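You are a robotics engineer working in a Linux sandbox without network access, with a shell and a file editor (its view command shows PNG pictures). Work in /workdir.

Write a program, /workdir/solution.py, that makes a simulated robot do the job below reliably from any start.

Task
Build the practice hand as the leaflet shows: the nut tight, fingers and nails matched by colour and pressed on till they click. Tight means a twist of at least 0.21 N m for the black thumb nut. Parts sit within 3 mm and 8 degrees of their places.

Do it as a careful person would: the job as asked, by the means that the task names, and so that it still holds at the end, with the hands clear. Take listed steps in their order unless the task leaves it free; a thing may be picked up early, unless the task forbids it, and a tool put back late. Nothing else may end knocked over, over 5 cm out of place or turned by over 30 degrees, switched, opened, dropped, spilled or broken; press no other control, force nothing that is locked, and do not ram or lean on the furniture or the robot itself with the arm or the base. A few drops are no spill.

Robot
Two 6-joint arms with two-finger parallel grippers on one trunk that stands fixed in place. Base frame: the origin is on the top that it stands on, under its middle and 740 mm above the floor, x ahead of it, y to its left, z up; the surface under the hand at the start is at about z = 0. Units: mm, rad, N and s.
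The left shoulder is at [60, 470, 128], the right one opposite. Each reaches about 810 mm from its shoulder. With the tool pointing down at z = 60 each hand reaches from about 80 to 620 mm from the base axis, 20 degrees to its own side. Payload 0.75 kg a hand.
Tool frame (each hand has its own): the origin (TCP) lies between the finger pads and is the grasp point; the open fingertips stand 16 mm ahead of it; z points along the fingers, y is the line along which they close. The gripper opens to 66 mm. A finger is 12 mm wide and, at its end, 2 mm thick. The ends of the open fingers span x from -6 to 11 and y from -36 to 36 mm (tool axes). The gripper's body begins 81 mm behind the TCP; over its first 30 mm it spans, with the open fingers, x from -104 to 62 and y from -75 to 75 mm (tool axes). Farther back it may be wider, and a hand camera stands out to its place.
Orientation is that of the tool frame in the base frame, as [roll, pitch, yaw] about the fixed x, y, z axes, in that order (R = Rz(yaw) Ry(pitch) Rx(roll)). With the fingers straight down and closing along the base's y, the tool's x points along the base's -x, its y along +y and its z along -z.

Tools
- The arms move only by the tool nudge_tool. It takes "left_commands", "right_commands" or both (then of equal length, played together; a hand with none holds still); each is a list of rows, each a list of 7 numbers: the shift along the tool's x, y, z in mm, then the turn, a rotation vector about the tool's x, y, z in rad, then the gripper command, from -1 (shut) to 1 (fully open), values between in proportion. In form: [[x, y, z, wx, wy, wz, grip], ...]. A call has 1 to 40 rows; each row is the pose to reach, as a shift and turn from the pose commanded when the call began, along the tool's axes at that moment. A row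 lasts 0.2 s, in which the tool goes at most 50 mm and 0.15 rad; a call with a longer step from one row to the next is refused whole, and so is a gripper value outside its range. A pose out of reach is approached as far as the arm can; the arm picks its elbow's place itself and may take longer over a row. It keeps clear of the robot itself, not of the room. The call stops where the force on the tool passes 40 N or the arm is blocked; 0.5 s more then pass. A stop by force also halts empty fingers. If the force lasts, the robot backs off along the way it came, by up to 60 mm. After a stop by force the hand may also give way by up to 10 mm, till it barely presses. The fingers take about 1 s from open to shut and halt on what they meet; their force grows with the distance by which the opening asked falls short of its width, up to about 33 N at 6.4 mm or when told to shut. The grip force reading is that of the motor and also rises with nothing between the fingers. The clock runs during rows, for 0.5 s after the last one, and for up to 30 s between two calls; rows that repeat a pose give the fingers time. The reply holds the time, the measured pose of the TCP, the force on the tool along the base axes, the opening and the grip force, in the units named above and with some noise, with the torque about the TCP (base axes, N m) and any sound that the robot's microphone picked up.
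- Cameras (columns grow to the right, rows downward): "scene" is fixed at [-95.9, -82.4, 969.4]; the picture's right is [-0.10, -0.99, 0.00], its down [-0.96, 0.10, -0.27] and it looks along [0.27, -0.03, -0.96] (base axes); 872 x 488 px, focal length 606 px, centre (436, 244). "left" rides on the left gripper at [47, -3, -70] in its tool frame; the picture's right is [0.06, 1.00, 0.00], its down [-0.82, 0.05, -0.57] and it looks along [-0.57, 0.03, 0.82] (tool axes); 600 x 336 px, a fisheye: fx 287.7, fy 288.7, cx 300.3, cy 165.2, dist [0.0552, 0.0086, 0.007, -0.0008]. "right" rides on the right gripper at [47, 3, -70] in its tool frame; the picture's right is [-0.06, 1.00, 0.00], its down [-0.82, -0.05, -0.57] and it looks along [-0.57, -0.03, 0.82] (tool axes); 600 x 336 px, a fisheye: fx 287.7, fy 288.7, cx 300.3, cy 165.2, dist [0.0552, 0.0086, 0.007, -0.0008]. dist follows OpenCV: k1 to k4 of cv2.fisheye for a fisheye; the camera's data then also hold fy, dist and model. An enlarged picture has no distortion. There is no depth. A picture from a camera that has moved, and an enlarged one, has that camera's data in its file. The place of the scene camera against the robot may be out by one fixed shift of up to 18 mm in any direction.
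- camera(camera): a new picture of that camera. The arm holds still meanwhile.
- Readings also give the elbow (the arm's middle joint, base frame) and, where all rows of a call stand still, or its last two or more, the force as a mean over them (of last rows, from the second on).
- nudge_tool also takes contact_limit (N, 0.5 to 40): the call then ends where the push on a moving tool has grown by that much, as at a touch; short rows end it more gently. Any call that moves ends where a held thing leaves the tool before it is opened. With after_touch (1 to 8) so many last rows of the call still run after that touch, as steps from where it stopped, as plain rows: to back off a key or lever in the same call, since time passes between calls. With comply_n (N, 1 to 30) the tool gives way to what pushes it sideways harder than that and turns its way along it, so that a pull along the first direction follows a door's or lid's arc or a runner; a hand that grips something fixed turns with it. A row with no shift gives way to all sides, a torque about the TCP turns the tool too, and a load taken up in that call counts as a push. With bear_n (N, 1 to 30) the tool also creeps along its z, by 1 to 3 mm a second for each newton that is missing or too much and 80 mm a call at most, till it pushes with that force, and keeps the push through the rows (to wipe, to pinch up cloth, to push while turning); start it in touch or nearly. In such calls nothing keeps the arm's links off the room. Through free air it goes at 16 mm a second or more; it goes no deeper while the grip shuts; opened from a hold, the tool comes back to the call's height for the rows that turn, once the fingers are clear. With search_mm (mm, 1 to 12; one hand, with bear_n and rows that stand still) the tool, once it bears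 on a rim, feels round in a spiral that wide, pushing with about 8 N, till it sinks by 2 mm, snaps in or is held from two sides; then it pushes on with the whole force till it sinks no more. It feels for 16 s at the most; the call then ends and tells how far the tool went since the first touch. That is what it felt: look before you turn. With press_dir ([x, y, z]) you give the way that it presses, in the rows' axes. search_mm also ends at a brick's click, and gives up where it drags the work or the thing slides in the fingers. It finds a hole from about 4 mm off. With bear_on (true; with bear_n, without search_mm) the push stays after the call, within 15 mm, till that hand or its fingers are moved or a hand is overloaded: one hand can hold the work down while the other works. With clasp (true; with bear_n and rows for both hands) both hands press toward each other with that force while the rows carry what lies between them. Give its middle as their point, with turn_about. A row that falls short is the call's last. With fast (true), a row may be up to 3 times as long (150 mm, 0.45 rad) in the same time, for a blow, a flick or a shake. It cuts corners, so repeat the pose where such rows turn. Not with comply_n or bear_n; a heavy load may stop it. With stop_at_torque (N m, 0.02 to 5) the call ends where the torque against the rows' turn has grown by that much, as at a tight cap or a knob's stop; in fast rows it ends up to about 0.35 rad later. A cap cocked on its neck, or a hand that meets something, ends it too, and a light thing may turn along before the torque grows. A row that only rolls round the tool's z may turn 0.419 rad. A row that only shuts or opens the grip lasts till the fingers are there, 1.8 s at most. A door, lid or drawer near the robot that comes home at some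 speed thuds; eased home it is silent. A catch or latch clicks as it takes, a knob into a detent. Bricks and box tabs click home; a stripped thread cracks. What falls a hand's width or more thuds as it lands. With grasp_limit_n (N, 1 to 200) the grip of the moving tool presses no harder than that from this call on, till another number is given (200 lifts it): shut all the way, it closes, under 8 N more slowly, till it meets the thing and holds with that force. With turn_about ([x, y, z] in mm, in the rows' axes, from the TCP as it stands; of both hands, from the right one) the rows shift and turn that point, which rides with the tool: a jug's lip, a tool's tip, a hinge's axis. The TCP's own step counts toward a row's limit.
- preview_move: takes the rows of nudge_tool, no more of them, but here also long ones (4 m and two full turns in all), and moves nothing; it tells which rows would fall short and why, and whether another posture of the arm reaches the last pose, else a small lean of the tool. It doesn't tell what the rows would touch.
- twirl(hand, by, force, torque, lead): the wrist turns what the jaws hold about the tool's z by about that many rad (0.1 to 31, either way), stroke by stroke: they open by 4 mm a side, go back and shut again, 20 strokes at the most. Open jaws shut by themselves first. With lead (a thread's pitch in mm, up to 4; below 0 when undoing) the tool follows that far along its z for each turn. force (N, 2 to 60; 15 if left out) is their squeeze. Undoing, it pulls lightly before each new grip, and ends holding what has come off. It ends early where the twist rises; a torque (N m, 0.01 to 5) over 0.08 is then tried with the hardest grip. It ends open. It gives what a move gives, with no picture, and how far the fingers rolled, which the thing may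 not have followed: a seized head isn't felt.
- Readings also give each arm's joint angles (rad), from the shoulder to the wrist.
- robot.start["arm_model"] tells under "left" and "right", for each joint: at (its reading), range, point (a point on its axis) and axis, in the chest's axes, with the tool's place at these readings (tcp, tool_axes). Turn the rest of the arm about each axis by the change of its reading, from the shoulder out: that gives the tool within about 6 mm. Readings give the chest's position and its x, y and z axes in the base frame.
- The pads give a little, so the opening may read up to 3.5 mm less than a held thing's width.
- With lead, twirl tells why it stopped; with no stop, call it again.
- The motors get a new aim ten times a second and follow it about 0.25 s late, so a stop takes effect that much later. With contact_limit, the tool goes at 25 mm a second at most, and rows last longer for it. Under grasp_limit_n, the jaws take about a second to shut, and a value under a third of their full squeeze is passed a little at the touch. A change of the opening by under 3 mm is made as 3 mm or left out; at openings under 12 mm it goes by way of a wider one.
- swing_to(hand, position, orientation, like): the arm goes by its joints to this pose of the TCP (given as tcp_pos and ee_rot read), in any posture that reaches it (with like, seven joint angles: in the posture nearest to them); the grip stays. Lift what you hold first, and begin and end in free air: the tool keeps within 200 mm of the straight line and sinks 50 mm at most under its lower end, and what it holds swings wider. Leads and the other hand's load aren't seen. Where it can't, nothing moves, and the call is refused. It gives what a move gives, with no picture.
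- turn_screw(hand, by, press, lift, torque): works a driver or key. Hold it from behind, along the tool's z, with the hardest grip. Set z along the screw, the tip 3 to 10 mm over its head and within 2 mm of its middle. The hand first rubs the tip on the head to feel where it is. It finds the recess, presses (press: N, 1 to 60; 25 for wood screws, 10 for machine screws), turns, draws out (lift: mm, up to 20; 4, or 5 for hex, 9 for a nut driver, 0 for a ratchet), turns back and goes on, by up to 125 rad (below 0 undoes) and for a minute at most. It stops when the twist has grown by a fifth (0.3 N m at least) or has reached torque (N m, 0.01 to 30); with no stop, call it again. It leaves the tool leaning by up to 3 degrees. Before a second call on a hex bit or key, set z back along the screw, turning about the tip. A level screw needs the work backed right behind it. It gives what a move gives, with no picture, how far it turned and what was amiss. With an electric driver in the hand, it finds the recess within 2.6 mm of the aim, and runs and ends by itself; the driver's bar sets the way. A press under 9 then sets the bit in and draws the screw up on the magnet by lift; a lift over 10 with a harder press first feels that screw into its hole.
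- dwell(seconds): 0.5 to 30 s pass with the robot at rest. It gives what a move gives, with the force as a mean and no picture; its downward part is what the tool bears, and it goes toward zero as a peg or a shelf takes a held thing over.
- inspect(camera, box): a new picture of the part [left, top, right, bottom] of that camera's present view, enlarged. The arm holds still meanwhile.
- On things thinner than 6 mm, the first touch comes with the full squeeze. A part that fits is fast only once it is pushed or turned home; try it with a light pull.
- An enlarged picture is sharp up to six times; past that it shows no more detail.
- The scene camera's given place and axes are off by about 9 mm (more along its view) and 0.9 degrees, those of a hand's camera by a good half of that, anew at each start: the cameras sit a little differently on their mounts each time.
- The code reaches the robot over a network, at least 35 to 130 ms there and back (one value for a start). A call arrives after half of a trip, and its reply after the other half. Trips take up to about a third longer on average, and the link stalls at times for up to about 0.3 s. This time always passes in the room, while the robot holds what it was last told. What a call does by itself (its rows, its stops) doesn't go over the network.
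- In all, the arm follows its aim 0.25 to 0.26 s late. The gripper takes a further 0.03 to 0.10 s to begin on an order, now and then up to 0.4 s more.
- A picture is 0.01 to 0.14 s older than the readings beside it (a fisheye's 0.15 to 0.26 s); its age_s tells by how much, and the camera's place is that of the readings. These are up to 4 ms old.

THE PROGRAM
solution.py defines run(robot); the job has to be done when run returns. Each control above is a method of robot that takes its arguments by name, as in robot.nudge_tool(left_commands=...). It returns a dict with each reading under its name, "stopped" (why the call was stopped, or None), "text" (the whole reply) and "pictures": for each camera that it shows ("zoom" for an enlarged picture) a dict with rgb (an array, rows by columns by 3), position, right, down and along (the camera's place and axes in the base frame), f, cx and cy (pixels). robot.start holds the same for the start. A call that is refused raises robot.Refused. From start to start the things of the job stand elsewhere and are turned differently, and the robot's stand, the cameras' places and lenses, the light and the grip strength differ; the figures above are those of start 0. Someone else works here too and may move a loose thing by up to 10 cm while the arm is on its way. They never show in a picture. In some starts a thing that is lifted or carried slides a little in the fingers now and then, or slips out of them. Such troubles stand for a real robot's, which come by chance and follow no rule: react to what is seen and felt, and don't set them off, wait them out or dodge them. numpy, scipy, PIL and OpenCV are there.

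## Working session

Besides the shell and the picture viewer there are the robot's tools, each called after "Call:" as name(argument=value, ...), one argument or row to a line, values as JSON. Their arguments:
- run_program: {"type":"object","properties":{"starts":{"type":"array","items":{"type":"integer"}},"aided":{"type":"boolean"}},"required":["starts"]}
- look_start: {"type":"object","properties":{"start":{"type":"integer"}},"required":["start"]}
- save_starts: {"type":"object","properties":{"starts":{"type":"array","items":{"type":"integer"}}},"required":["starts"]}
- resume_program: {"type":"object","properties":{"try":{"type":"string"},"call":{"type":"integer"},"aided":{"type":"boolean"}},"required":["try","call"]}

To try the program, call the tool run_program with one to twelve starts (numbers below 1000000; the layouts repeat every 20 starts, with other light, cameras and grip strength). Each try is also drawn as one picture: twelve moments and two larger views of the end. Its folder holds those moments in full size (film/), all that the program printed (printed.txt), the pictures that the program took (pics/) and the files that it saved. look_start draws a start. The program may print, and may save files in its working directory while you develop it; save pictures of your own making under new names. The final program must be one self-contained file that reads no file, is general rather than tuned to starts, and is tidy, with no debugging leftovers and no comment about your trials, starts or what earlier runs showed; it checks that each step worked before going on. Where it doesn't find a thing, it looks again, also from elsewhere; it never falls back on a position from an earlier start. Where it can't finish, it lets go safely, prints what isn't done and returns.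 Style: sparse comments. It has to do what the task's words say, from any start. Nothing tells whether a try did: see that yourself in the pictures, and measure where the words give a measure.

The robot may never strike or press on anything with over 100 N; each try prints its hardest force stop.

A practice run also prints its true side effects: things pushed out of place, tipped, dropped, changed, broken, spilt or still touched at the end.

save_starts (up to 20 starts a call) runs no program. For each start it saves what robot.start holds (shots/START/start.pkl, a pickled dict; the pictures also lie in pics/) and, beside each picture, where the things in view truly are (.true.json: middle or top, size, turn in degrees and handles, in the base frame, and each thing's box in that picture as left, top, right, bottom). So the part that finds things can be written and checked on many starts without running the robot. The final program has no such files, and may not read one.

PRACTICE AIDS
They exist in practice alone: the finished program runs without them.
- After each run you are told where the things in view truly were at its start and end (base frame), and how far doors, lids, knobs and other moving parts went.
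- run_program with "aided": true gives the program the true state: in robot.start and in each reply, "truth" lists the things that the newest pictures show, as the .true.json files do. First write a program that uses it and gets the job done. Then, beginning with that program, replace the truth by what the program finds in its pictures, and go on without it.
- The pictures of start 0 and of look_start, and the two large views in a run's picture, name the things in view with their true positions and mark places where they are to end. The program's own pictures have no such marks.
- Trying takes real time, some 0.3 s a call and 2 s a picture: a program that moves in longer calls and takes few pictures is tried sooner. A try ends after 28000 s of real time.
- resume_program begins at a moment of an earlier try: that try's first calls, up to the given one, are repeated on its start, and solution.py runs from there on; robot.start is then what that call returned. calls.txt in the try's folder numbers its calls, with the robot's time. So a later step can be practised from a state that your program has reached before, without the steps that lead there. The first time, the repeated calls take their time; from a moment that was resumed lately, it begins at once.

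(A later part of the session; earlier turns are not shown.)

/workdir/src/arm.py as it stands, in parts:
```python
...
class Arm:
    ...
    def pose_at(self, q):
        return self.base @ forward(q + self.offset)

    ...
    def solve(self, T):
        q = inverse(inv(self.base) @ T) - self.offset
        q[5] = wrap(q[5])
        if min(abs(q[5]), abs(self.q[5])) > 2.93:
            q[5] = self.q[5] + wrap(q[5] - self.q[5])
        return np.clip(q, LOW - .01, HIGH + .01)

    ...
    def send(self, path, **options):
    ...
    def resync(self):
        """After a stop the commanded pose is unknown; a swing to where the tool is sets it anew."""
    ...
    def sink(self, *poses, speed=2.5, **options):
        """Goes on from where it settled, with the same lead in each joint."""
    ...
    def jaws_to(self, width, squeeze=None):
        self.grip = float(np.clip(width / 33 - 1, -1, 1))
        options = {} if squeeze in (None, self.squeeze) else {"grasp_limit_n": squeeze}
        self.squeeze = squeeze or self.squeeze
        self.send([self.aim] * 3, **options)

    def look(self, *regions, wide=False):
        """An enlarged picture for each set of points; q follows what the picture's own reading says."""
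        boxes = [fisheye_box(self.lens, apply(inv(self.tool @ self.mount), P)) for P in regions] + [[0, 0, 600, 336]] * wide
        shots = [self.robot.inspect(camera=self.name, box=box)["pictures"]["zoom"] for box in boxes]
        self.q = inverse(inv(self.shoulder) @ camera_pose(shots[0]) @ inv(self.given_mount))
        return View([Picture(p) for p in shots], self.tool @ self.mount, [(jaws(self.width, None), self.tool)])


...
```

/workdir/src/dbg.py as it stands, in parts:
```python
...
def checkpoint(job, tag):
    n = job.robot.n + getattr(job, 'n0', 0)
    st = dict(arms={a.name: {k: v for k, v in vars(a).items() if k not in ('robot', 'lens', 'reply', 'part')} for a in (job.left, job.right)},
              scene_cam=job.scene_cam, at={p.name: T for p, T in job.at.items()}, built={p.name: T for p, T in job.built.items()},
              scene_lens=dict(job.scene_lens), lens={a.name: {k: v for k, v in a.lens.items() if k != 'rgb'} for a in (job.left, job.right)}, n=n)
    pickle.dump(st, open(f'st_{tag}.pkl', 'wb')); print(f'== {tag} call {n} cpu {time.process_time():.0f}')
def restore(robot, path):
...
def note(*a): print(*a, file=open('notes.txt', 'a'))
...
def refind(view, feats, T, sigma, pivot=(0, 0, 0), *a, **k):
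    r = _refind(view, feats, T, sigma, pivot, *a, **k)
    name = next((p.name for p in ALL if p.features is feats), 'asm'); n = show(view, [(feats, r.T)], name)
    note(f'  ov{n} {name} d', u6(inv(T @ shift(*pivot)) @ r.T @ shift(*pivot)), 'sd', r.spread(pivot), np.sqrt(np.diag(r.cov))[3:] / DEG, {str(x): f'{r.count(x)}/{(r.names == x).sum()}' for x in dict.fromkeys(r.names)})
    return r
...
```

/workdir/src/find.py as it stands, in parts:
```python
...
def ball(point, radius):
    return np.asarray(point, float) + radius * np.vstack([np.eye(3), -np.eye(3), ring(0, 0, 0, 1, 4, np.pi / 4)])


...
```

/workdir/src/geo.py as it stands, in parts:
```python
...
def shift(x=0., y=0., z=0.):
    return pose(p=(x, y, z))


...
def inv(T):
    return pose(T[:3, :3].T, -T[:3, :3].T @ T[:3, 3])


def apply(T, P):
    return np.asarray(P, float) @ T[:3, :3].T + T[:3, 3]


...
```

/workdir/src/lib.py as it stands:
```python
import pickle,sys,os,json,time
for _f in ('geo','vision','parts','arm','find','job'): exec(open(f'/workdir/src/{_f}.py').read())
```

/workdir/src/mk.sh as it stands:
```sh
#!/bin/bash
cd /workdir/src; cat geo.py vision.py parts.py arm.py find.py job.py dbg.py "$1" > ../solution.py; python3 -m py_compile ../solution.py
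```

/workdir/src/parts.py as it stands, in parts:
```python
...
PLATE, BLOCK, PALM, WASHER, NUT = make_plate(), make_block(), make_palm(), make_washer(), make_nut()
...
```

```bash
cd /workdir/src; cat vision.py
```

```text
# ---------------------------------------------------------------- pictures

class Picture:
    def __init__(self, p):
        self.f, self.centre = p["f"], np.array([p["cx"], p["cy"]]) - .5
        self.log = np.log(cv2.GaussianBlur(p["rgb"].astype(np.float32), (0, 0), .8) + 12)
        self.size = np.array(p["rgb"].shape[1::-1])

    def project(self, X):
        return X[..., :2] / np.maximum(X[..., 2:], 1e-3) * self.f + self.centre

    def shows(self, p, border=4):
        return (p > border).all(-1) & (p < self.size - border).all(-1)

    def read(self, p):
        p = p.astype(np.float32)
        return cv2.remap(self.log, p[..., 0], p[..., 1], cv2.INTER_LINEAR, borderMode=cv2.BORDER_REPLICATE)


class View:
    """Pictures from one camera pose, with the (features, pose) pairs that may stand in their way."""

    def __init__(self, pictures, cam, others=()):
        self.pictures, self.cam, self.others = sorted(pictures, key=lambda p: -p.f), cam, list(others)

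    def behind(self, others):
        return View(self.pictures, self.cam, self.others + list(others))

    def colours(self, P):
        X = apply(inv(self.cam), P).reshape(-1, 3)
        out = np.full(X.shape, np.nan, np.float32)
        todo = np.flatnonzero(X[:, 2] > 5)
        for pic in self.pictures:
            p = pic.project(X[todo])
            ok = pic.shows(p, 1)
            p = np.rint(p[ok]).astype(int)
            out[todo[ok]] = pic.log[p[:, 1], p[:, 0]]
            todo = todo[~ok]
        return out.reshape(np.shape(P))


def camera_pose(p):
    return pose(Rot.from_matrix(np.array([p["right"], p["down"], p["along"]]).T).as_matrix(), p["position"])


def fisheye_pixel(c, u, v):
    r = max(np.hypot(u, v), 1e-9)
    t = np.arctan(r)
    d = t * np.polyval([*c["dist"][::-1], 1], t * t) / r
    return c["cx"] + c["f"] * u * d, c["cy"] + c["fy"] * v * d


def fisheye_ray(c, x, y):
    a, b = (x - c["cx"]) / c["f"], (y - c["cy"]) / c["fy"]
    t = d = max(np.hypot(a, b), 1e-9)
    for _ in range(8):
        t = d / np.polyval([*c["dist"][::-1], 1], t * t)
    return a * np.tan(t) / d, b * np.tan(t) / d


def fisheye_box(c, X):
    """A strip of the fisheye picture whose enlargement, a square, holds the camera-frame points."""
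    uv = np.clip(X[:, :2] / np.maximum(X[:, 2:], 5), -1.5, 1.5)
    lo, hi = uv.min(0), uv.max(0)
    u, v = (lo + hi) / 2
    v = np.clip(v, -.58, .58)
    s = min(max(hi[0] - u, hi[1] - v, v - lo[1], .14), 1.6)
    u = np.clip(u, s - 1.65, 1.65 - s)
    x0, x1, y = fisheye_pixel(c, u - s, v)[0], fisheye_pixel(c, u + s, v)[0], fisheye_pixel(c, u, v)[1]
    gain = .7 * c["f"] / (1 + u * u + v * v + s * s)
    for _ in range(14):
        y, x0 = np.clip(y, 5, 331), np.clip(x0, 0, 585)
        x1 = np.clip(x1, x0 + 12, 600)
        box = [x0, y - 5, x1, y + 5]
        P = np.array([fisheye_ray(c, a, b) for a in box[::2] for b in box[1::2]])
        x0 += gain * (u - s - P[:, 0].min())
        x1 += gain * (u + s - P[:, 0].max())
        y += gain * (v - (P[:, 1].min() + P[:, 1].max()) / 2)
    return [int(round(k)) for k in box]


# ---------------------------------------------------------------- edge fitting

class Feature:
    """A flat loop, or the outline of a convex solid. Outward across its edge, tone . log(rgb) rises;
    blend is the weight of a change of any kind. Without a tone it only hides things.
    bore is the radius of a hole that goes from the loop right through the part."""

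    def __init__(self, name, verts, tone=None, solid=True, step=1.5, sigma=.08, keep=None, blend=0., bore=0.):
        self.name, self.verts, self.tone, self.solid = name, np.asarray(verts, float), tone, solid
        self.step, self.sigma, self.keep, self.blend, self.bore = step, sigma, keep, blend, bore
        self.planes = np.unique(ConvexHull(self.verts).equations.round(5), axis=0) if solid else None

    def moved(self, T):
        keep = self.keep and (lambda P: self.keep(apply(inv(T), P)))
        return Feature(self.name, apply(T, self.verts), self.tone, self.solid, self.step, self.sigma, keep, self.blend)

    def outline(self, T):
        """Vertices in clockwise order in the picture, for the part at T in the camera's frame."""
        X = apply(T, self.verts)
        d = unit(X.mean(0))
        if (X @ d).min() < 1:
            return None
        if not self.solid:
            facing = unit(np.cross(X - X[0], np.roll(X, -1, 0) - X[0]).sum(0)) @ d < -.15
            return self.verts[::-1] if facing else None
        a = unit(np.cross([0, 1, .01], d))
        return self.verts[ConvexHull(np.c_[X @ a, X @ np.cross(d, a)] / (X @ d)[:, None]).vertices]

    def samples(self, T):
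        V = None if self.tone is None else self.outline(T)
        if V is None:
            return np.zeros((0, 3)), np.zeros((0, 3))
        P, along = walk(V, self.step)
        ok = self.keep(P) if self.keep else slice(None)
        return P[ok], along[ok]


def walk(V, step):
    sides = np.roll(V, -1, 0) - V
    ends = np.r_[0, np.cumsum(np.linalg.norm(sides, axis=1))]
    n = max(int(ends[-1] / step), 6)
    s = (np.arange(n) + .5) * ends[-1] / n
    k = np.searchsorted(ends, s) - 1
    return V[k] + unit(sides[k]) * (s - ends[k])[:, None], unit(sides[k])


def hidden(X, things, margin=.4, skip=None):
    """Which camera-frame points lie behind a solid of the (features, pose) pairs, or in line with a jaw."""
    out = np.zeros(len(X), bool)
    near = 1 - (4 * margin + .5) / np.linalg.norm(X, axis=1)
    for feats, T in things:
        back = inv(T)
        eye, P = back[:3, 3], apply(back, X)
        blocked = np.ones(len(X), bool)
        for f in (f for f in feats if f.bore):
            middle = f.verts.mean(0)
            passes = [eye + (P - eye) * np.minimum((z - eye[2]) / (P[:, 2:] - eye[2] - 1e-9), 1) for z in (0, middle[2])]
            blocked &= np.linalg.norm((passes - middle)[..., :2], axis=2).max(0) > f.bore - margin
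        for f in feats:
            if f.solid and f is not skip:
                a = f.planes[:, :3] @ eye + f.planes[:, 3] - margin
                b = (P - eye) @ f.planes[:, :3].T
                t = -a / np.where(np.abs(b) < 1e-9, 1e-9, b)
                enter = np.where(b < 0, t, 0).max(1)
                out |= blocked & (enter < np.where(b >= 0, t, np.inf).min(1)) & (enter < near + (f.name == "jaw"))
    return out


def sample_edges(view, feats, T, margin):
    """Rows of: point, direction, tone, blend, sigma and feature number, for the edges in sight."""
    back = inv(view.cam)
    rows = [np.zeros((0, 12))]
    for k, f in enumerate(feats):
        P, along = f.samples(back @ T)
        if len(P):
            ok = ~hidden(apply(back @ T, P), [(feats, back @ T)], .1, f)
            rows.append(np.c_[P, along, np.tile([*f.tone, f.blend, f.sigma, k], (len(P), 1))][ok])
    S = np.vstack(rows)
    X = apply(back @ T, S[:, :3])
    return S[(X[:, 2] > 10) & ~hidden(X, [(f, back @ U) for f, U in view.others], margin)]


def response(slope, S):
    return np.einsum("nsc,nc->ns", slope, S[:, 6:9]) + S[:, 9:10] * np.sqrt(np.square(slope).mean(2))


def find_edges(view, S, T, reach):
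    """Searches across each sampled edge, reach mm either way; gives the plane through the eye and what it finds."""
    T = inv(view.cam) @ T
    X, X2 = apply(T, S[:, :3]), apply(T, S[:, :3] + .1 * S[:, 3:6])
    n = len(X)
    plane, strength, grain, seen = np.zeros((n, 3)), np.zeros(n), np.ones(n), np.zeros(n, bool)
    for pic in view.pictures:
        k = np.flatnonzero(pic.shows(pic.project(X)) & ~seen)
        if len(k) == 0:
            continue
        seen[k] = True
        p = pic.project(X[k])
        t = unit(pic.project(X2[k]) - p)
        out = np.c_[t[:, 1], -t[:, 0]]
        m = unit(np.cross(X[k], X2[k]))
        px_mm = pic.f / X[k, 2] / np.hypot(m[:, 0], m[:, 1])
        span = np.maximum(reach * px_mm, 2.5)
        half = int(np.clip(span.max(), 5, 24))
        step = np.maximum(span / half, .5)
        line = p[:, None] + (np.arange(-half - 2, half + 3) * step[:, None])[..., None] * out[:, None]
        profile = sum(pic.read(line + a * t[:, None]) for a in (-1.5, 0, 1.5)) / 3
        slope = (profile[:, 2:] - profile[:, :-2]) / np.minimum(step, 1.5)[:, None, None]
        g = response(slope, S[k])
        peak = np.where((g[:, 1:-1] >= g[:, :-2]) & (g[:, 1:-1] >= g[:, 2:]), g[:, 1:-1], 0)
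        places, r = np.arange(-half, half + 1), np.arange(len(k))
        best = np.argmax(peak * np.exp(-.7 * (places / half) ** 2), 1)
        # the logarithm finds an edge in any light, but shifts it toward the dark side
        g = response(slope * np.exp(profile[:, 1:-1] - profile[r, best + 2, None]), S[k])
        top = np.argmax(np.where(np.abs(places + half - best[:, None]) * step[:, None] <= 2, g[:, 1:-1], -9), 1)
        a, b, c = g[r, top], g[r, top + 1], g[r, top + 2]
        d = (top - half + np.clip((c - a) / np.maximum(2 * (2 * b - a - c), 1e-6), -.5, .5)) * step
        q = (p + d[:, None] * out - pic.centre) / pic.f
        plane[k] = unit(np.c_[out, -(q * out).sum(1)])
        strength[k], grain[k] = peak[r, best], np.maximum(step / 2, 1) / px_mm
    return plane @ view.cam[:3, :3].T, strength, grain, seen


class Fit:
    def __init__(self, T, cov, names, good):
        self.T, self.cov, self.names, self.good = T, cov, names, good

    def count(self, *names):
        return int(self.good[np.isin(self.names, names)].sum() if names else self.good.sum())

    def share(self, *names):
        return self.count(*names) / max(np.isin(self.names, names).sum() if names else len(self.names), 6)

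    def spread(self, point=(0, 0, 0)):
        J = np.c_[np.eye(3), np.cross(np.eye(3), point).T]
        return np.sqrt(np.diag(J @ self.cov @ J.T))


def fit(views, feats, T, prior, reach=3., centre=None, pivot=(0, 0, 0)):
    """Refines a part's pose T. prior: sigmas (mm, degrees) of the pivot about the pose centre, in the part's axes."""
    A = np.eye(6)
    A[:3, 3:] = np.cross(np.eye(3), pivot).T
    W0 = A.T @ np.diag(1 / np.square(np.r_[prior[:3], np.multiply(prior[3:], DEG)])) @ A
    centre = T if centre is None else centre
    reaches = [reach, reach]
    while reaches[-1] > .5:
        reaches.append(max(reaches[-1] * .55, .5))
    for reach in reaches + [.5]:
        rows = []
        for view in views:
            S = sample_edges(view, feats, T, .3 + reach / 3)
            m, strength, grain, seen = find_edges(view, S, T, reach)
            rows.append(np.c_[S[:, :3], m, m @ view.cam[:3, 3], np.hypot(S[:, 10], .35 * grain),
                              np.clip(strength / EDGE_FLOOR - 1, 0, 1), S[:, 11]][seen])
        E = np.vstack(rows)
        P, m, level, sigma, trust = E[:, :3], E[:, 3:6], E[:, 6], E[:, 7], E[:, 8]
        for cut in (2 * reach, reach, reach * .6, reach * .4):
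            e = (apply(T, P) * m).sum(1) - level
            w = trust * np.clip(1 - (e / np.maximum(cut, 3 * sigma)) ** 2, 0, 1) ** 2 / (sigma ** 2 + (reach / 10) ** 2)
            local = m @ T[:3, :3]
            J = np.c_[local, np.cross(P, local)]
            H = J.T @ (J * w[:, None]) / 4 + W0
            T = T @ twist(-np.linalg.solve(H, J.T @ (w * e) / 4 + W0 @ untwist(inv(centre) @ T)))
    names = np.array([f.name for f in feats])[E[:, 9].astype(int)]
    return Fit(T, np.linalg.inv(H), names, (trust > .3) & (np.abs(e) < 2.5 * sigma))


EDGE_FLOOR = .04


# ---------------------------------------------------------------- coarse search

def probes(loop, gap, tone, n, weight=1., keep=None):
    """Rows of: point inside, point outside, tone and weight, round an anticlockwise flat loop."""
    P, along = walk(loop, np.linalg.norm(np.roll(loop, -1, 0) - loop, axis=1).sum() / (n + .5))
    out = np.cross(along, [0, 0, 1]) * gap
    rows = np.c_[P - out, P + out, np.tile([*tone, 0], (len(P), 1))]
    rows = rows[keep(P)] if keep else rows
    rows[:, 9] = weight / len(rows)
    return rows


def contrast(view, rows, poses):
    """How well the probes match at each pose, from -1 to 1."""
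    out = []
    for k in range(0, len(poses), 2000):
        T = poses[k:k + 2000]
        a, b = (view.colours(P @ T[:, :3, :3].transpose(0, 2, 1) + T[:, None, :3, 3]) for P in (rows[:, :3], rows[:, 3:6]))
        c = np.nan_to_num(np.einsum("npc,pc->np", b - a, rows[:, 6:9]))
        out.append(np.tanh(c / .25) @ rows[:, 9] / rows[:, 9].sum())
    return np.concatenate(out)


def scatter(sigma, n, about=(0, 0, 0)):
    v = RANDOM.normal(size=(n, 6)) * np.r_[sigma[:3], np.multiply(sigma[3:], DEG)]
    v[0] = 0
    D = np.tile(np.eye(4), (n, 1, 1))
    D[:, :3, :3] = Rot.from_rotvec(v[:, 3:]).as_matrix()
    D[:, :3, 3] = v[:, :3] + about - D[:, :3, :3] @ np.asarray(about, float)
    return D


def best_poses(view, rows, poses, count, apart):
    """Numbers of the best matching poses that differ from each other."""
    score = contrast(view, rows, poses)
    order = np.argsort(-score)[:600]
    marks = rows[::max(len(rows) // 6, 1), :3] @ poses[order, :3, :3].transpose(0, 2, 1) + poses[order, None, :3, 3]
    out = []
    while len(order) and len(out) < count:
        out.append(order[0])
        far = np.linalg.norm(marks - marks[0], axis=2).max(1) > apart
        order, marks = order[far], marks[far]
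    return out


def polish(view, rows, T, sigma, about):
    for scale in (1, .6, .35):
        poses = T @ scatter(np.multiply(sigma, scale), 250, about)
        poses = poses[np.argsort(-contrast(view, rows, poses))[:8]]
        T = poses[0] @ twist(np.mean([untwist(inv(poses[0]) @ U) for U in poses], 0))
    return T


def round_spots(view, area, z, radius, tone, count):
    """Middles of the clearest round patches at height z; area is x0, x1, y0, y1."""
    xs, ys = np.meshgrid(np.arange(*area[:2]), np.arange(*area[2:]))
    level = np.einsum("yxc,c->yx", view.colours(np.stack([xs, ys, np.full(xs.shape, z)], -1)), tone)
    pad, gap = int(radius * 1.5 + 3), max(1.5, .3 * radius)
    level = np.pad(level, pad, constant_values=np.nan)
    score = np.zeros(xs.shape, np.float32)
    for d in ring(0, 0, 0, 1, 12):
        (i, j), (k, m) = (pad + np.rint(d[1::-1] * r).astype(int) for r in (radius - gap, radius + gap))
        c = level[k:k + xs.shape[0], m:m + xs.shape[1]] - level[i:i + xs.shape[0], j:j + xs.shape[1]]
        score += np.tanh(np.nan_to_num(c) / .3)
    score = cv2.GaussianBlur(score, (0, 0), .8)
    peaks = np.argwhere((score >= cv2.dilate(score, np.ones((7, 7), np.uint8))) & (score > 1.5))
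    peaks = peaks[np.argsort(-score[tuple(peaks.T)])[:count]]
    return [np.array([xs[i, j], ys[i, j], z]) for i, j in peaks]


RANDOM = np.random.default_rng(0)
```

```bash
cd /workdir/src; cat parts.py find.py; cat ../dev/ov.py ../dev/off.py; ls ../dev ../runs | head -80
```

```text
# ---------------------------------------------------------------- the parts (mm, each in its own frame)

DARK, LIGHT, SKIN, NONE = (1 / 3,) * 3, (-1 / 3,) * 3, (-.6, 0, .6), (0, 0, 0)
TONES = {"blue": (.6, 0, -.6), "green": (.5, -.7, .2), "yellow": (0, -.7, .7), "orange": (-.6, 0, .6),
         "pink": (-.5, 1, -.5)}
HUES = dict(zip(TONES, (208, 105, 60, 22, 330)))
PEGS = {c: flat(x, y, 0, a * DEG) for c, (x, y, a) in zip(TONES, (
    (-47.1, 48, 122), (-106.5, 35.35, 156), (-113.25, 12.1, 172), (-113.25, -12.1, 188), (-106.5, -35.35, 204)))}
SLOT_AT = dict(zip(TONES, (38, 54, 63, 57, 40)))
FINGER_WIDTH = dict(zip(TONES, (18.3, 16.7, 16.7, 16.3, 15.1)))
POSTS = ((-86, 20, 37.7), (-86, -20, 37.7), (-66.7, 79.4, 41.7), (-154.9, 56.9, 41.7), (-174.5, 20.8, 41.7),
         (-168.6, -19.85, 41.7), (-142.1, -51.2, 41.7))
PIN, BOARD_TOP, PLATE_TOP, STUD_TOP, NAIL_STAND = -37, 8, 18, 80, 22


class Part:
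    """features: what is fitted; probes, marks: what is searched for; keys: features that must match;
    period: the turn after which it looks the same; home: its place in the plate's frame."""

    def __init__(self, name, features, probes, marks, keys, period=360, home=None, colour=None):
        self.name, self.features, self.probes, self.marks = name, features, np.vstack(probes), marks
        self.keys, self.period, self.home, self.colour = keys, period * DEG, home, colour
        V = np.vstack([f.verts for f in features])
        self.hull = V[ConvexHull(V).vertices]
        self.middle = (V.min(0) + V.max(0)) / 2
        self.size = np.linalg.norm(V - self.middle, axis=1).max()

    def match(self, result):
        return np.prod([result.share(*key.split()) for key in self.keys]) ** (1 / len(self.keys))


def hole(x, z, r, tone=DARK, blend=0.):
    return Feature("hole", ring(x, 0, z, r), tone, False, 1, blend=blend, bore=r)


def make_plate():
    edge = rect(-84.5, 0, 17.6, 235, 190, 19.8)
    F = [Feature("edge", prism(edge, BOARD_TOP), DARK, step=4, sigma=.15)]
    for x, y, z in POSTS:
        F += [Feature("post", prism(ring(x, y, z - .5, 4.5, 20), 16), DARK, step=2, sigma=.15,
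                      keep=lambda P, z=z: (P[:, 2] > 19) & (P[:, 2] < z - 2)),
              Feature("top", ring(x, y, z, 3.5, 20), LIGHT, False, 2, .2)]
    for x, top, dark, r in ((0, STUD_TOP, 52, 3), (PIN, 61, 48, 2.4)):
        F += [Feature("post", prism(ring(x, 0, top - 1, 4, 20), 16), DARK, step=2, sigma=.15,
                      keep=lambda P, z=dark: (P[:, 2] > 19) & (P[:, 2] < z)),
              Feature("stud" if x == 0 else "pin", ring(x, 0, top, r), LIGHT, False, .6)]
    return Part("plate", F, [probes(rect(-84.5, 0, 14, 235, 190, 20), gap, DARK, 36) for gap in (5, 14)], [],
                ["edge", "post top"])


def make_block():
    pink = TONES["pink"]
    F = [Feature("edge", prism(rect(0, 0, 19.9, 73.8, 45.8), .1), pink, step=2)]
    F += [hole(x, 20, 4.6) for x in (-18.5, 18.5)]
    P = [probes(rect(0, 0, 13, 74, 46), 6, pink, 24, 2)] + [probes(ring(x, 0, 20, 4.6), 2.5, DARK, 6) for x in (-18.5, 18.5)]
    return Part("pink block", F, P, [((18.5, 0, 20), 4.6, DARK), ((0, 0, 16), 29, pink)], ["edge", "hole"], 180,
                shift(PIN / 2, 0, PLATE_TOP))


def make_palm():
    back = [section(x, w, 0, h, .12, y) for x, y, w, h in
            ((-10, 0, 55, 22), (-55, -2.3, 73.4, 17.5), (-90, -.3, 80.4, 16.9), (-98, 0, 67, 16.8), (-103.3, 0, 23.6, 16.5))]
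    wrist = [section(20.7, 35, 3.3, 18.7, .12), section(15.7, 48.3, 0, 22, .12), section(-12, 50.4, 0, 22, .12)]
    F = [hole(0, 22, 4.55), hole(PIN, 22, 4.55),
         Feature("edge", np.vstack(wrist), SKIN, step=2, sigma=.4, keep=lambda P: P[:, 0] > -3),
         Feature("edge", np.vstack(back), SKIN, step=3, sigma=.4,
                 keep=lambda P: (P[:, 0] < -57) | ((P[:, 1] < 0) & (P[:, 0] < -14))),
         Feature("ball", prism(np.array([[-50, 30, 0], [-31, 44, 0], [-8, 25, 0], [-30, 10, 0]]), 18))]
    P = [probes(ring(x, 0, 22, 4.5), 2.5, DARK, 6, 1.5) for x in (0, PIN)]
    for c, T in PEGS.items():
        peg = np.vstack([rect(0, 0, 10.7, 6.4, 3.5, .2, 2), prism(rect(0, 0, 10.2, 7.4, 4.5, .6, 2), 3.7)])
        F += [Feature("peg", peg, TONES[c], step=.8, keep=lambda P: P[:, 2] > 4.7).moved(T),
              Feature("tab", prism(rect(-.2, 0, 3.7, 24, 12.6, .8, 2), 0), SKIN, sigma=.2, keep=lambda P: P[:, 0] > 0).moved(T)]
        P.append(probes(apply(T, rect(0, 0, 8, 8, 6)), 2.5, TONES[c], 6))
    return Part("palm", F, P, [((x, 0, 22), 4.5, DARK) for x in (0, PIN)], ["hole", "peg"], home=shift(z=38))


def make_washer():
    F = [Feature("edge", prism(ring(0, 0, 2, 11, 36), 0), NONE, step=1.2, blend=1),
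         hole(0, 2, 4.3, NONE, 1)]
    P = [probes(ring(0, 0, 2, 11), 2, LIGHT, 12), probes(ring(0, 0, 2, 4.3), 2, DARK, 8)]
    return Part("washer", F, P, [((0, 0, 2), 11, LIGHT), ((0, 0, 2), 4.3, DARK)], ["edge", "hole"], 0, shift(z=60))


def make_nut():
    F = [Feature("edge", prism(ring(0, 0, 15, 15, 12), 0), np.multiply(DARK, .5), blend=.6),
         Feature("face", ring(0, 0, 15, 15, 12), NONE, False, 2, blend=1),
         hole(0, 15, 4.2, np.multiply(DARK, .5), .8)]
    P = [probes(ring(0, 0, 9, 15.5), 5, DARK, 16, 2), probes(ring(0, 0, 15, 4.2), 2, DARK, 8)]
    return Part("thumb nut", F, P, [((0, 0, 9), 15.5, DARK)], ["edge", "hole"], 30, shift(z=62))


def make_finger(c):
    s, w = SLOT_AT[c], FINGER_WIDTH[c]
    body = [section(x, k * w, z0, z1, .66) for x, k, z0, z1 in
            ((-8.6, .75, 2.1, 14.8), (-6.1, 1, 0, 16.6), (s / 2, 1.02, 0, 16.3), (s - 10, .95, 0, 14.3))]
    tip = [section(s + x, k * w, z0, z1, .66) for x, k, z0, z1 in
           ((-12, .95, 0, 12), (4, .94, 0, 12), (8.5, .83, .7, 11.3), (11.7, .43, 3.5, 9.2))]
    F = [Feature("dot", ring(0, 0, 16.8, 3.95), np.multiply(TONES[c], .7), False, 1, blend=.4),
         Feature("slot", rect(s, 0, 12, 8.4, 4.35), DARK, False, 1, blend=.3),
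         Feature("edge", np.vstack(body), SKIN, sigma=.3, keep=lambda P: P[:, 0] < s - 12),
         Feature("edge", np.vstack(tip), SKIN, sigma=.3, keep=lambda P: P[:, 0] > s - 6)]
    P = [probes(ring(0, 0, 16.8, 4), 2, TONES[c], 8), probes(rect(s, 0, 12, 8.4, 4.4), 2, DARK, 8),
         probes(rect(s / 2 + 1.5, 0, 9, s + 21, w + 1, 6), 3.5, SKIN, 16)]
    return Part(c + " finger", F, P, [((0, 0, 16.8), 4, TONES[c]), ((s, 0, 12), 3.2, DARK)], ["dot", "slot"],
                home=shift(z=42) @ PEGS[c], colour=c)


def make_nail(c):
    V = []
    for x in np.array([0, .3, 1, 2.5, 5, 8, 12, 16, 22, 30]) * 29.7 / 30:
        wide, high = (np.sqrt(max(1 - (1 - min(x / r, 1)) ** 2, 1e-4)) for r in (13.2, 7.9))
        wide *= 7.88 * (1 - .06 * max(x / 29.7 - .45, 0))
        V += [[x - NAIL_PEG, wide * np.sign(np.cos(a)) * abs(np.cos(a)) ** .93, .3 + 5.8 * high * abs(np.sin(a)) ** 1.67]
              for a in np.linspace(0, np.pi, 13)]
    V = np.array(V)
    rim = V[ConvexHull(V[:, :2]).vertices] * [1, 1, 0] + [0, 0, 2]
    return Part(c + " nail", [Feature("edge", V, TONES[c], step=1)], [probes(rim, gap, TONES[c], 20) for gap in (1.5, 3)],
                [((15.5 - NAIL_PEG, 0, 2), 12, TONES[c])], ["edge"], home=shift(z=54) @ PEGS[c] @ shift(SLOT_AT[c]), colour=c)


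def jaws(width, tone=DARK):
    """The gripper as its own camera sees it, in the tool's frame."""
    tip = [[x, y, 16] for x in (-2.7, 8.35) for y in (0, 1.56)]
    end = [[x, y, -14] for x in (-13.5, 13.32) for y in (3.06, 15.13)]
    wedge = tip + [np.multiply(b, 2) - a for a, b in zip(tip, end)]
    root = [[x, y, z] for x in (-28, 26) for y in (7, 44) for z in (-30, -80)]
    F = [Feature("rail", prism(rect(-42, 0, -76, 124, 200), -110))]
    for side in (-1, 1):
        a, b, c = ((np.array(V, float) + [0, width / 2 - .1, 0]) * [1, side, 1] for V in (tip + end, wedge, root))
        F += [Feature("jaw%d" % side, a, tone, step=.7, keep=lambda P: P[:, 2] > -8)] if tone else \
            [Feature("jaw", b), Feature("jaw", c)]
    return F


NAIL_PEG = 10.1
PLATE, BLOCK, PALM, WASHER, NUT = make_plate(), make_block(), make_palm(), make_washer(), make_nut()
FINGERS, NAILS = [make_finger(c) for c in TONES], [make_nail(c) for c in TONES]


# ---------------------------------------------------------------- finding things

GOOD = .6


def outline_probes(view, feats, T, gap, most=90):
    S = sample_edges(view, feats, T, 1.5)
    S = S[np.abs(S[:, 6:9]).sum(1) > 0]
    S = S[np.isfinite(view.colours(apply(T, S[:, :3]))[:, 0])]
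    S = S[::len(S) // most + 1]
    out = gap * unit(np.cross(S[:, 3:6], S[:, :3] - (inv(T) @ view.cam)[:3, 3]))
    return np.c_[S[:, :3] - out, S[:, :3] + out, S[:, 6:9], 1 / np.sqrt(S[:, 10])]


def refind(view, feats, T, sigma, pivot=(0, 0, 0), match=Fit.share, gap=1.5):
    """Fits a thing known to be near T; where that matches badly, from other starting poses too."""
    best = fit([view], feats, T, sigma, min(max(sigma[:2]) * 1.3, 3), pivot=pivot)
    if match(best) < .85:
        rows = outline_probes(view, feats, T, gap)
        if len(rows) > 8:
            poses = T @ scatter(sigma, 3000, pivot)
            for k in best_poses(view, rows, poses, 3, 2 * gap):
                U = polish(view, rows, poses[k], np.multiply(sigma, .3), pivot)
                best = max(best, fit([view], feats, U, sigma, 1.5, T, pivot), key=match)
    return best


def levelled(T, about):
    return pose(rz(yaw_of(T)), apply(T, about) - rz(yaw_of(T)) @ about)


def fit_lying(view, part, T, reach=2.5):
    """Fits a part that lies free; it counts as level unless a tilt explains the picture better."""
    loose = fit([view], part.features, T, (8, 8, 5, 7, 7, 10), reach, pivot=part.middle)
    if tilt_of(loose.T) > 14 * DEG and part.match(loose) > GOOD:
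        return loose
    level = fit([view], part.features, levelled(loose.T, part.middle), (8, 8, 3, .4, .4, 10), 2, pivot=part.middle)
    tilted = tilt_of(loose.T) > 3 * DEG and loose.count() > 1.06 * level.count()
    return loose if tilted or part.match(loose) > part.match(level) + .1 else level


def colour_at(view, P):
    rgb = np.exp(view.colours(P)) - 12
    rgb = rgb[np.isfinite(rgb[:, 0])]
    hue = np.angle((rgb @ np.exp(2j * np.pi / 3 * np.arange(3))).sum())
    return min(HUES, key=lambda c: abs(wrap(HUES[c] * DEG - hue)))


def search(view, part, area, floor, avoid=()):
    """The best match of a part within area (x0, x1, y0, y1) that is not at a place to avoid, or None."""
    yaws = np.arange(0, part.period or 1e-3, min(2.2 / part.size, 10 * DEG))
    tilts = [np.eye(3)]
    if part in FINGERS:
        tilts += [ry(a * DEG) for a in (-21, -11, 11, 21)]
    if part is NUT:
        tilts += [rotv(a * DEG * d) for a in (18, 36) for d in ring(0, 0, 0, 1, 12)]
    turns = np.array([rz(a) @ R for a in yaws for R in tilts])
    poses = []
    for point, radius, tone in part.marks:
        for spot in round_spots(view, area, floor + point[2], radius, tone, int(np.clip((area[1] - area[0]) / 16, 3, 14))):
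            T = np.tile(np.eye(4), (len(turns), 1, 1))
            T[:, :3, :3], T[:, :3, 3] = turns, spot - turns @ point
            poses.append(T)
    if not poses:
        return None
    poses = np.concatenate(poses)
    middles = poses[:, :2, :3] @ part.middle + poses[:, :2, 3]
    for place, radius in avoid:
        free = np.linalg.norm(middles - place[:2], axis=1) > radius
        poses, middles = poses[free], middles[free]
    best, best_score = None, 0
    for k in best_poses(view, part.probes, poses, 4, 8) if len(poses) else ():
        T = polish(view, part.probes, poses[k], (1.2, 1.2, 2, 2.5, 2.5, 80 / part.size), part.middle)
        if contrast(view, part.probes, T[None])[0] < .8 * best_score:
            continue
        result = fit_lying(view, part, T)
        score = contrast(view, part.probes, result.T[None])[0]
        if part.match(result) > .45 and score > .2 and score * part.match(result) > best_score \
                and (part not in NAILS or colour_at(view, apply(result.T, ring(5, 0, 4, 4, 12))) == part.colour):
            best, best_score = result, score * part.match(result)
    return best


def search_plate(view, poses):
    found = []
    for k in best_poses(view, PLATE.probes, poses, 4, 15):
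        T = polish(view, PLATE.probes, poses[k], (5, 5, 5, 1.5, 1.5, 2), PLATE.middle)
        found.append(fit([view], PLATE.features, T, (20, 20, 20, 4, 4, 5), 7, pivot=PLATE.middle))
        if PLATE.match(found[-1]) > .8:
            break
    return max(found, key=PLATE.match)


def ball(point, radius):
    return np.asarray(point, float) + radius * np.vstack([np.eye(3), -np.eye(3), ring(0, 0, 0, 1, 4, np.pi / 4)])


def around(part, T, margin):
    return (apply(T, part.hull)[:, None] + ball((0, 0, 0), margin)).reshape(-1, 3)


def calibrate_camera(arm):
    """Finds where the hand's camera truly sits, from the outline of the jaws."""
    view = arm.look(apply(arm.tool, np.vstack([ball((0, s * (arm.width / 2 + 3), 8), 20) for s in (-1, 1)])))
    view, feats = View(view.pictures, arm.given_mount), jaws(arm.width)
    rows = outline_probes(view, feats, np.eye(4), 1.)
    grid = np.mgrid[-16:16.1:1, -16:16.1:1, -16:16.1:4].reshape(3, -1).T
    poses = np.array([shift(*d) for d in grid @ arm.given_mount[:3, :3].T])
    best = max((fit([view], feats, poses[k], (10, 10, 10, .4, .4, .4), 1.5, pivot=TIP)
                for k in best_poses(view, rows, poses, 3, 2)), key=Fit.count)
    if min(best.share("jaw-1"), best.share("jaw1")) < .8:
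        return False
    arm.mount = inv(best.T) @ arm.given_mount
    return True


def calibrate_joints(arm, sightings, mount):
    """Fits the joints' zero errors and the arm's place to (motor angles, true camera pose) pairs."""
    sigma = np.r_[25, 25, 1, np.multiply([.1, .1, 4, .01, 3, 3, 3, 3, 3], DEG), .1, .1, .1, np.full(3, .2 * DEG)]

    def model(x):
        x = x * sigma
        return arm.shoulder @ twist(x[:6]), x[6:12], twist(x[12:]) @ mount

    def misfit(x):
        base, offset, cam = model(x)
        errors = [untwist(cam @ inv(seen) @ base @ forward(q + offset)) for q, seen in sightings]
        return np.r_[np.ravel(errors / np.repeat([.7, .12 * DEG], 3)), x]

    arm.base, arm.offset, arm.mount = model(least_squares(misfit, np.zeros(18), loss="soft_l1", f_scale=2).x)


import sys,glob,cv2,numpy as np
sys.path.insert(0,'/workdir/dev'); from pv import sheet
ims=[];lab=[]
for a in sys.argv[2].split(','):
    n,*k=a.split(':'); f=glob.glob(f'{sys.argv[1]}/ov/{int(n):03d}_*')[0]; im=cv2.imread(f)[:,:,::-1]
    for j in (map(int,k) if k else range(im.shape[1]//600)): ims.append(im[:,600*j:600*j+600]); lab.append(f'{n}:{j}')
sheet(ims,'/workdir/v/a.png',int(sys.argv[3]) if len(sys.argv)>3 else 3,lab,int(sys.argv[4]) if len(sys.argv)>4 else 450)
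import pickle,glob,json,sys
exec(open('/workdir/src/lib.py').read())
np.set_printoptions(precision=2, suppress=True, linewidth=200)
ALL=[PLATE,BLOCK,PALM,WASHER,NUT]+FINGERS+NAILS; BY={p.name:p for p in ALL}
def u6(T): return untwist(T)/np.repeat([1,DEG],3)
def looks(run, st):
    """Hand-camera views of a run, in order."""
    L=pickle.load(open(f'/workdir/runs/{run}/log.pkl','rb')); S=pickle.load(open(f'/workdir/runs/{st}','rb'))
    files=sorted(f for f in glob.glob(f'/workdir/runs/{run}/pics/*.png') if not f.split('/')[-1].startswith('000'))
    key=lambda p:(p['f'],p['cx'],p['cy'],tuple(p['position'])); files={key(json.load(open(f[:-3]+'json'))):f for f in files}
    out=[]; prev=None; width={'left':66,'right':66}
    for i,(n,k,r) in enumerate(L):
        if isinstance(r,dict):
            for s in width: width[s]=r.get(s+'_width',width[s])
        if n=='inspect' and k['camera']!='scene':
            p=dict(r['pictures']['zoom']); p['rgb']=cv2.imread(files[key(p)])[:,:,::-1]; A=S['arms'][k['camera']]
            if prev!=i-1:
                q=inverse(inv(A['shoulder'])@camera_pose(p)@inv(A['given_mount'])); tool=A['base']@forward(q+A['offset'])
                out.append(dict(call=i,pics=[],tool=tool,cam=tool@A['mount'],width=width[k['camera']],side=k['camera']))
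            out[-1]['pics'].append(p); prev=i
    for o in out: o['view']=View([Picture(p) for p in o['pics']],o['cam'],[(jaws(o['width'],None),o['tool'])])
    return out,S
def resid(view,feats,T):
    """Mean outward offset (mm) of the found edges, by feature name."""
    S=sample_edges(view,feats,T,.4); m,st,gr,seen=find_edges(view,S,T,.5)
    e=-((apply(T,S[:,:3])-view.cam[:3,3])*m).sum(1); ok=seen&(st>.06); names=np.array([f.name for f in feats])[S[:,11].astype(int)]
    return {str(n):round(float(np.median(e[ok&(names==n)])),2) for n in dict.fromkeys(names) if (ok&(names==n)).sum()>4}
../dev:
G2.pkl
T1.pkl
T2.pkl
T3.pkl
T4.pkl
T5.pkl
T7.pkl
an1.py
an2.py
an3.py
an4.py
an5.py
base.py
bp.py
cam.py
core.py
devtools.py
e1.py
e2.py
g1.py
g2.py
id1.py
id2.py
kin.py
lf.py
m1.py
m2.py
m3.py
m4.py
m5.py
m6.py
m7.py
off.py
ov.py
plot.py
pv.py
r1.py
r2.py
t1.py
t2.py
t3.py
t4.py
trace.py

../runs:
002_start9
003_start9
004_start9
005_start9
006_start1
006_start7
006_start9
007_start9
008_start9
009_start9
010_start9
011_start9
012_start9
013_start9
014_start9
015_start9
016_start9
017_start9
018_start9
019_start9
020_start9
021_start9
022_start9
```

```bash
cd /workdir/runs/022_start9; ls; tail -60 notes.txt | cut -c1-330; tail -12 calls.txt | cut -c1-250
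```

```text
calls.txt
film
film.png
held.pkl
log.pkl
notes.txt
ov
pics
printed.txt
solution.py
st_block.pkl
st_hover.pkl
st_on.pkl
st_palm.pkl
st_start.pkl
st_washer.pkl
  ov31 thumb nut d [-0.03  0.05  0.06  0.03 -0.05  0.03] sd [0.12 0.3  0.35] [0.48 0.44 0.74] {'edge': '25/50', 'face': '31/32', 'hole': '26/26'}
  ov32 asm d [ 0.79  1.07 -0.14  0.15  0.13  0.09] sd [0.06 0.07 0.15] [0.07 0.06 0.02] {'edge': '202/259', 'post': '94/94', 'top': '29/33', 'pin': '25/25', 'hole': '19/30', 'peg': '127/130', 'tab': '93/125'}
  settle True 3 [ 0.78 -0.83] [-0.    0.07 -0.06] slack [[-2, -36, -15, -3, -2, -3], [4, -7, -2, 4, 7, 4]]
  ov33 thumb nut d [-0.01  0.01  0.02  0.04  0.06 -0.05] sd [0.12 0.3  0.35] [0.48 0.44 0.73] {'edge': '25/50', 'face': '32/32', 'hole': '25/26'}
  ov34 asm d [-0.38  0.19 -0.26 -0.03  0.03  0.  ] sd [0.06 0.07 0.12] [0.06 0.06 0.02] {'edge': '187/231', 'post': '74/74', 'top': '17/17', 'pin': '25/25', 'hole': '14/28', 'peg': '112/118', 'tab': '88/115'}
  settle True 2 [0.5  0.14] [-0.03 -0.05 -0.11] slack [[-2, -37, -14, -1, -3, -4], [3, -8, -1, 5, 7, 2]]
   lower [-0.43  0.25 21.64] [1.6 4.2 4.1] 0
   lower [ 0.29 -0.37 13.07] [1.21 3.7  4.94] 0
   lower [0.   0.15 8.77] [ 2.7   6.33 15.27] 0
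   lower [0.1  0.19 8.71] [ 2.56  5.94 18.59] 0
   lower [0.14 0.34 8.72] [ 1.    2.62 21.93] 1
t: 396.9
left_tcp_pos: [317.5, 402.1, 250.4]
left_ee_rot: [-3.053, 0.017, -3.075]
left_force: [-0.3, 0.9, -0.4]
left_mean force: [-0.28, 0.49, -0.35]
left_torque: [-0.01, -0.03, 0.01]
left_width: 34.2
left_grasp_force: 0.0
left_joint angles: [0.197, -0.332, 0.0, 1.841, 0.082, 1.593, 0.264]
left_elbow: [19.0, 477.7, 431.2]
right_tcp_pos: [318.7, -43.3, 87.2]
right_ee_rot: [-3.126, 0.038, 1.608]
right_force: [-3.9, -5.6, 1.0]
right_mean force: [-5.95, -9.07, -0.76]
right_torque: [0.21, -0.02, 0.0]
right_width: 65.9
right_grasp_force: 0.1
right_joint angles: [1.028, 0.576, 0.0, 1.199, -0.007, 1.408, 2.564]
right_elbow: [170.0, -287.0, 346.8]
chest position: [-0.2, 0.2, 128.1]
chest axes: [[1.0, 0.0, 0.0], [0.0, 1.0, 0.0], [0.0, 0.0, 1.0]]
fingers rolled: 2.67
strokes: 5
[ 0.03 -2.42 11.18]
t: 466.2
left_tcp_pos: [317.5, 401.9, 250.4]
left_ee_rot: [-3.053, 0.017, -3.075]
left_force: [-0.6, -0.2, 0.8]
left_mean force: [-0.04, 0.05, 0.06]
left_torque: [0.0, 0.0, 0.0]
left_width: 34.2
left_grasp_force: 0.2
left_joint angles: [0.197, -0.332, 0.0, 1.841, 0.082, 1.593, 0.265]
left_elbow: [19.0, 477.7, 431.2]
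right_tcp_pos: [319.3, -42.0, 90.3]
right_ee_rot: [-3.128, 0.052, 1.194]
right_force: [-0.8, -1.5, 1.7]
right_mean force: [-0.94, -0.76, 1.96]
right_torque: [0.08, 0.05, 0.02]
right_width: 65.9
right_grasp_force: 0.0
right_joint angles: [1.025, 0.588, 0.0, 1.166, 0.005, 1.44, 2.972]
right_elbow: [172.2, -285.0, 344.0]
chest position: [-0.2, 0.2, 128.1]
chest axes: [[1.0, 0.0, 0.0], [0.0, 1.0, 0.0], [0.0, 0.0, 1.0]]
fingers rolled: 2.217
strokes: 4
[-0.11 -1.17 14.34]
  ov35 thumb nut d [ -0.89   0.82  -7.78  -0.23   0.05 -15.39] sd [0.13 0.17 0.19] [0.37 0.36 0.65] {'edge': '40/82', 'face': '46/46', 'hole': '22/26'}
177 320.2 s inspect
178 320.3 s inspect
179 320.4 s inspect
180 324.2 s nudge_tool
181 326.8 s nudge_tool
182 328.6 s nudge_tool
183 330.4 s nudge_tool
184 331.8 s nudge_tool
185 333.2 s nudge_tool
186 396.9 s twirl
187 466.2 s twirl
188 466.3 s inspect
```

View /workdir/start0/pics/000_scene.png

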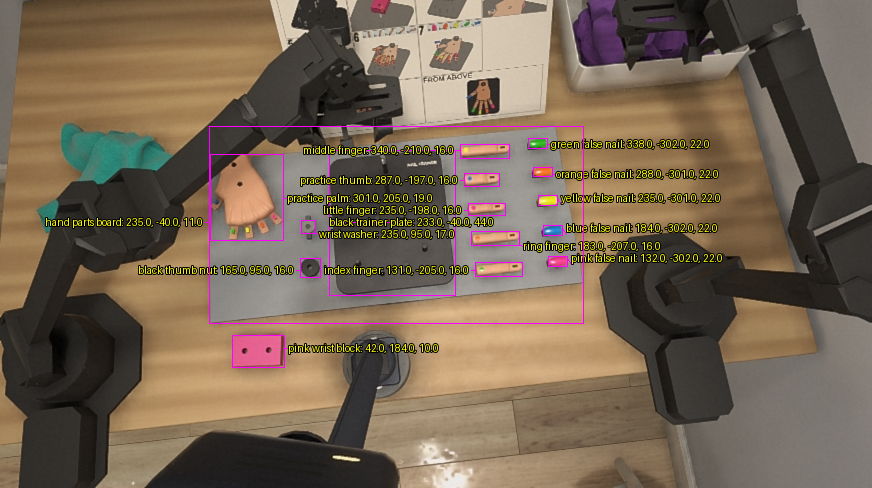

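```bash
cd /workdir/src; cat > t_nut.py <<'EOF'
def test(robot):
    job = restore(robot, '/workdir/runs/022_start9/st_on.pkl'); arm = job.right
    held, home = pickle.load(open('/workdir/runs/022_start9/held.pkl','rb'))
    seat = job.at[PLATE] @ home @ inv(held); point = apply(held, (0,0,0))
    def state(tag):
        print(tag, 'e', apply(arm.tool, point) - apply(seat, point), 'q5', round(arm.q[5],3), 'lag', round(arm.aim[5]-arm.q[5],3), 'F', arm.force, 'M', arm.torque, 'w', arm.width)
    def roll(to, step, drop=0., **o):
        goal = arm.solve(shift(z=-drop) @ arm.pose_at(arm.aim)); goal[5] = to
        n = int(abs(to - arm.aim[5]) / step) + 1
        path = [arm.aim + (goal - arm.aim) * k / n for k in range(1, n + 1)]
        for k in range(0, n, 40):
            r = arm.send(path[k:k+40], **o)
            if r['stopped']: break
        return r
    state('on')
    arm.sink(shift(z=4) @ seat); state('eased')
    arm.jaws_to(0, 12); state('grip')
    for k in range(11):
        r = roll(2.85, .1, (2.85 - arm.aim[5]) / 2 / np.pi * 1.25, stop_at_torque=.1); state(f'stroke{k}')
        if r['stopped']:
            note(r['text']); break
        arm.jaws_to(40); state(' open')
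        roll(-2.9, .4)
        arm.jaws_to(0)
    checkpoint(job, 'snug')
    arm.jaws_to(40); arm.resync(); state('open')
    view = arm.look(ball(apply(job.at[PLATE], (0,0,75)), 25), wide=True)
    r = refind(view, NUT.features, job.at[PLATE] @ home, (1,1,3,2,2,20))
EOF
./mk.sh t_nut.py
```

```text
(no output)
```

Call:
resume_program(
  try="022_start9",
  call=185,
)

```text
start 9: the program ran to its end; ended at 385 s after 16 calls; force stops 0; side effects: none; picture: runs/023_start9/film.png
truly, at the start (base frame, mm): black trainer plate middle [231.0, -41.0, 44.0], turned -90.0 degrees; pink wrist block middle [110.0, 251.0, 18.0], turned -155.0 degrees; practice palm middle [275.0, 179.0, 19.0], turned -90.0 degrees; wrist washer middle [233.0, 94.0, 17.0], turned -90.0 degrees; black thumb nut middle [163.0, 93.0, 16.0], turned -90.0 degrees; practice thumb middle [287.0, -198.0, 16.0], turned 58.0 degrees; index finger middle [131.0, -207.0, 16.0], turned 24.0 degrees; middle finger middle [340.0, -211.0, 16.0], turned 8.0 degrees; ring finger middle [183.0, -209.0, 16.0], turned -8.0 degrees; little finger middle [235.0, -200.0, 16.0], turned -24.0 degrees; blue false nail middle [185.0, -304.0, 22.0], turned 58.0 degrees; green false nail middle [339.0, -302.0, 22.0], turned 24.0 degrees; yellow false nail middle [235.0, -302.0, 22.0], turned 8.0 degrees; orange false nail middle [288.0, -301.0, 22.0], turned -8.0 degrees; pink false nail middle [133.0, -304.0, 22.0], turned -24.0 degrees; teal face towel middle [375.0, 419.0, 22.0], its own corners [[468.0, 492.0, 5.0], [379.0, 391.0, 3.0], [439.0, 387.0, 14.0], [277.0, 532.0, 3.0]], 24% lying open
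truly, at the end (base frame, mm): black trainer plate middle [232.0, -41.0, 44.0], turned -90.0 degrees; pink wrist block middle [298.0, -41.0, 28.0], turned 89.0 degrees; practice palm middle [265.0, -33.0, 49.0], turned -89.0 degrees; wrist washer middle [316.0, -41.0, 61.0], turned -89.0 degrees; black thumb nut middle [316.0, -41.0, 75.0], turned -171.0 degrees; practice thumb middle [287.0, -198.0, 16.0], turned 58.0 degrees; index finger middle [132.0, -207.0, 16.0], turned 24.0 degrees; middle finger middle [340.0, -211.0, 16.0], turned 8.0 degrees; ring finger middle [183.0, -209.0, 16.0], turned -8.0 degrees; little finger middle [235.0, -200.0, 16.0], turned -24.0 degrees; blue false nail middle [185.0, -304.0, 22.0], turned 58.0 degrees; yellow false nail middle [235.0, -302.0, 22.0], turned 8.0 degrees; pink false nail middle [133.0, -304.0, 22.0], turned -24.0 degrees; hand parts board middle [234.0, -41.0, 11.0], turned -90.0 degrees; leaflet middle [496.0, -76.0, 133.0], turned -91.0 degrees; teal face towel middle [375.0, 419.0, 22.0], its own corners [[468.0, 492.0, 5.0], [379.0, 391.0, 3.0], [439.0, 387.0, 14.0], [277.0, 532.0, 3.0]], 24% lying open
on e [0.14 0.34 8.72] q5 0.016 lag 0.0 F [ 1.    2.62 21.93] M [-0.36  0.31 -0.02] w 28.8
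eased e [0.32 0.42 8.42] q5 0.014 lag 0.002 F [ -6.6 -11.    2.6] M [ 0.41 -0.15  0.03] w 28.8
grip e [0.34 0.32 8.39] q5 0.014 lag 0.002 F [ -7.46 -11.82   3.01] M [ 0.37 -0.1  -0.04] w 29.2
stroke0 e [-0.43 -1.62  5.45] q5 2.84 lag 0.01 F [3.8 5.7 7.8] M [-0.22  0.22  0.05] w 29.2
 open e [ 0.13 -1.97  5.43] q5 2.843 lag 0.007 F [ 0.45  0.15 -0.22] M [0.03 0.11 0.01] w 40.0
stroke1 e [-0.57 -2.51 -0.17] q5 2.841 lag 0.009 F [-3.8 -3.7  2. ] M [ 0.09 -0.11  0.08] w 27.0
 open e [-0.75 -2.96 -0.09] q5 2.844 lag 0.006 F [-2.2  -4.07 -1.5 ] M [ 0.25 -0.24  0.02] w 40.0
STOP 12 nudge_tool stopped in row 12 (right hand): the torque grew by the amount asked; the commanded pose is now the measured on
stroke2 e [-1.94 -0.24 -1.07] q5 -1.834 lag -0.001 F [-3.  -6.1 -2.3] M [ 0.31 -0.22 -0.08] w 25.2
== snug call 197 cpu 1
open e [-1.83 -0.33 -0.97] q5 -1.835 lag -0.001 F [-1.3 -3.  -2.4] M [ 0.28 -0.08 -0.02] w 40.0
```

```bash
cd /workdir/runs/023_start9; cat notes.txt | cut -c1-400 | tail -14; python3 /workdir/dev/ov.py /workdir/runs/023_start9 1 2 600
```

```text
left_elbow: [18.9, 478.1, 431.0]
right_tcp_pos: [317.4, -42.4, 75.0]
right_ee_rot: [3.112, -0.018, -0.262]
right_force: [-3.0, -6.1, -2.3]
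right_torque: [0.31, -0.22, -0.08]
right_width: 25.2
right_grasp_force: 9.7
right_joint angles: [1.038, 0.572, 0.0, 1.244, -0.026, 1.347, -1.834]
right_elbow: [168.0, -286.9, 348.0]
right joints allow a turn about the tool's z of: [4.887, -1.222]
chest position: [-0.2, 0.2, 128.1]
chest axes: [[1.0, 0.0, 0.0], [0.0, 1.0, 0.0], [0.0, 0.0, 1.0]]
stopped in row 12 (right hand): the torque grew by the amount asked; the commanded pose is now the measured one
  ov1 thumb nut d [-0.19  1.08  6.14 -0.23  0.17 22.96] sd [0.15 0.07 0.14] [0.33 0.3  0.65] {'edge': '49/82', 'face': '44/46', 'hole': '25/26'}
```

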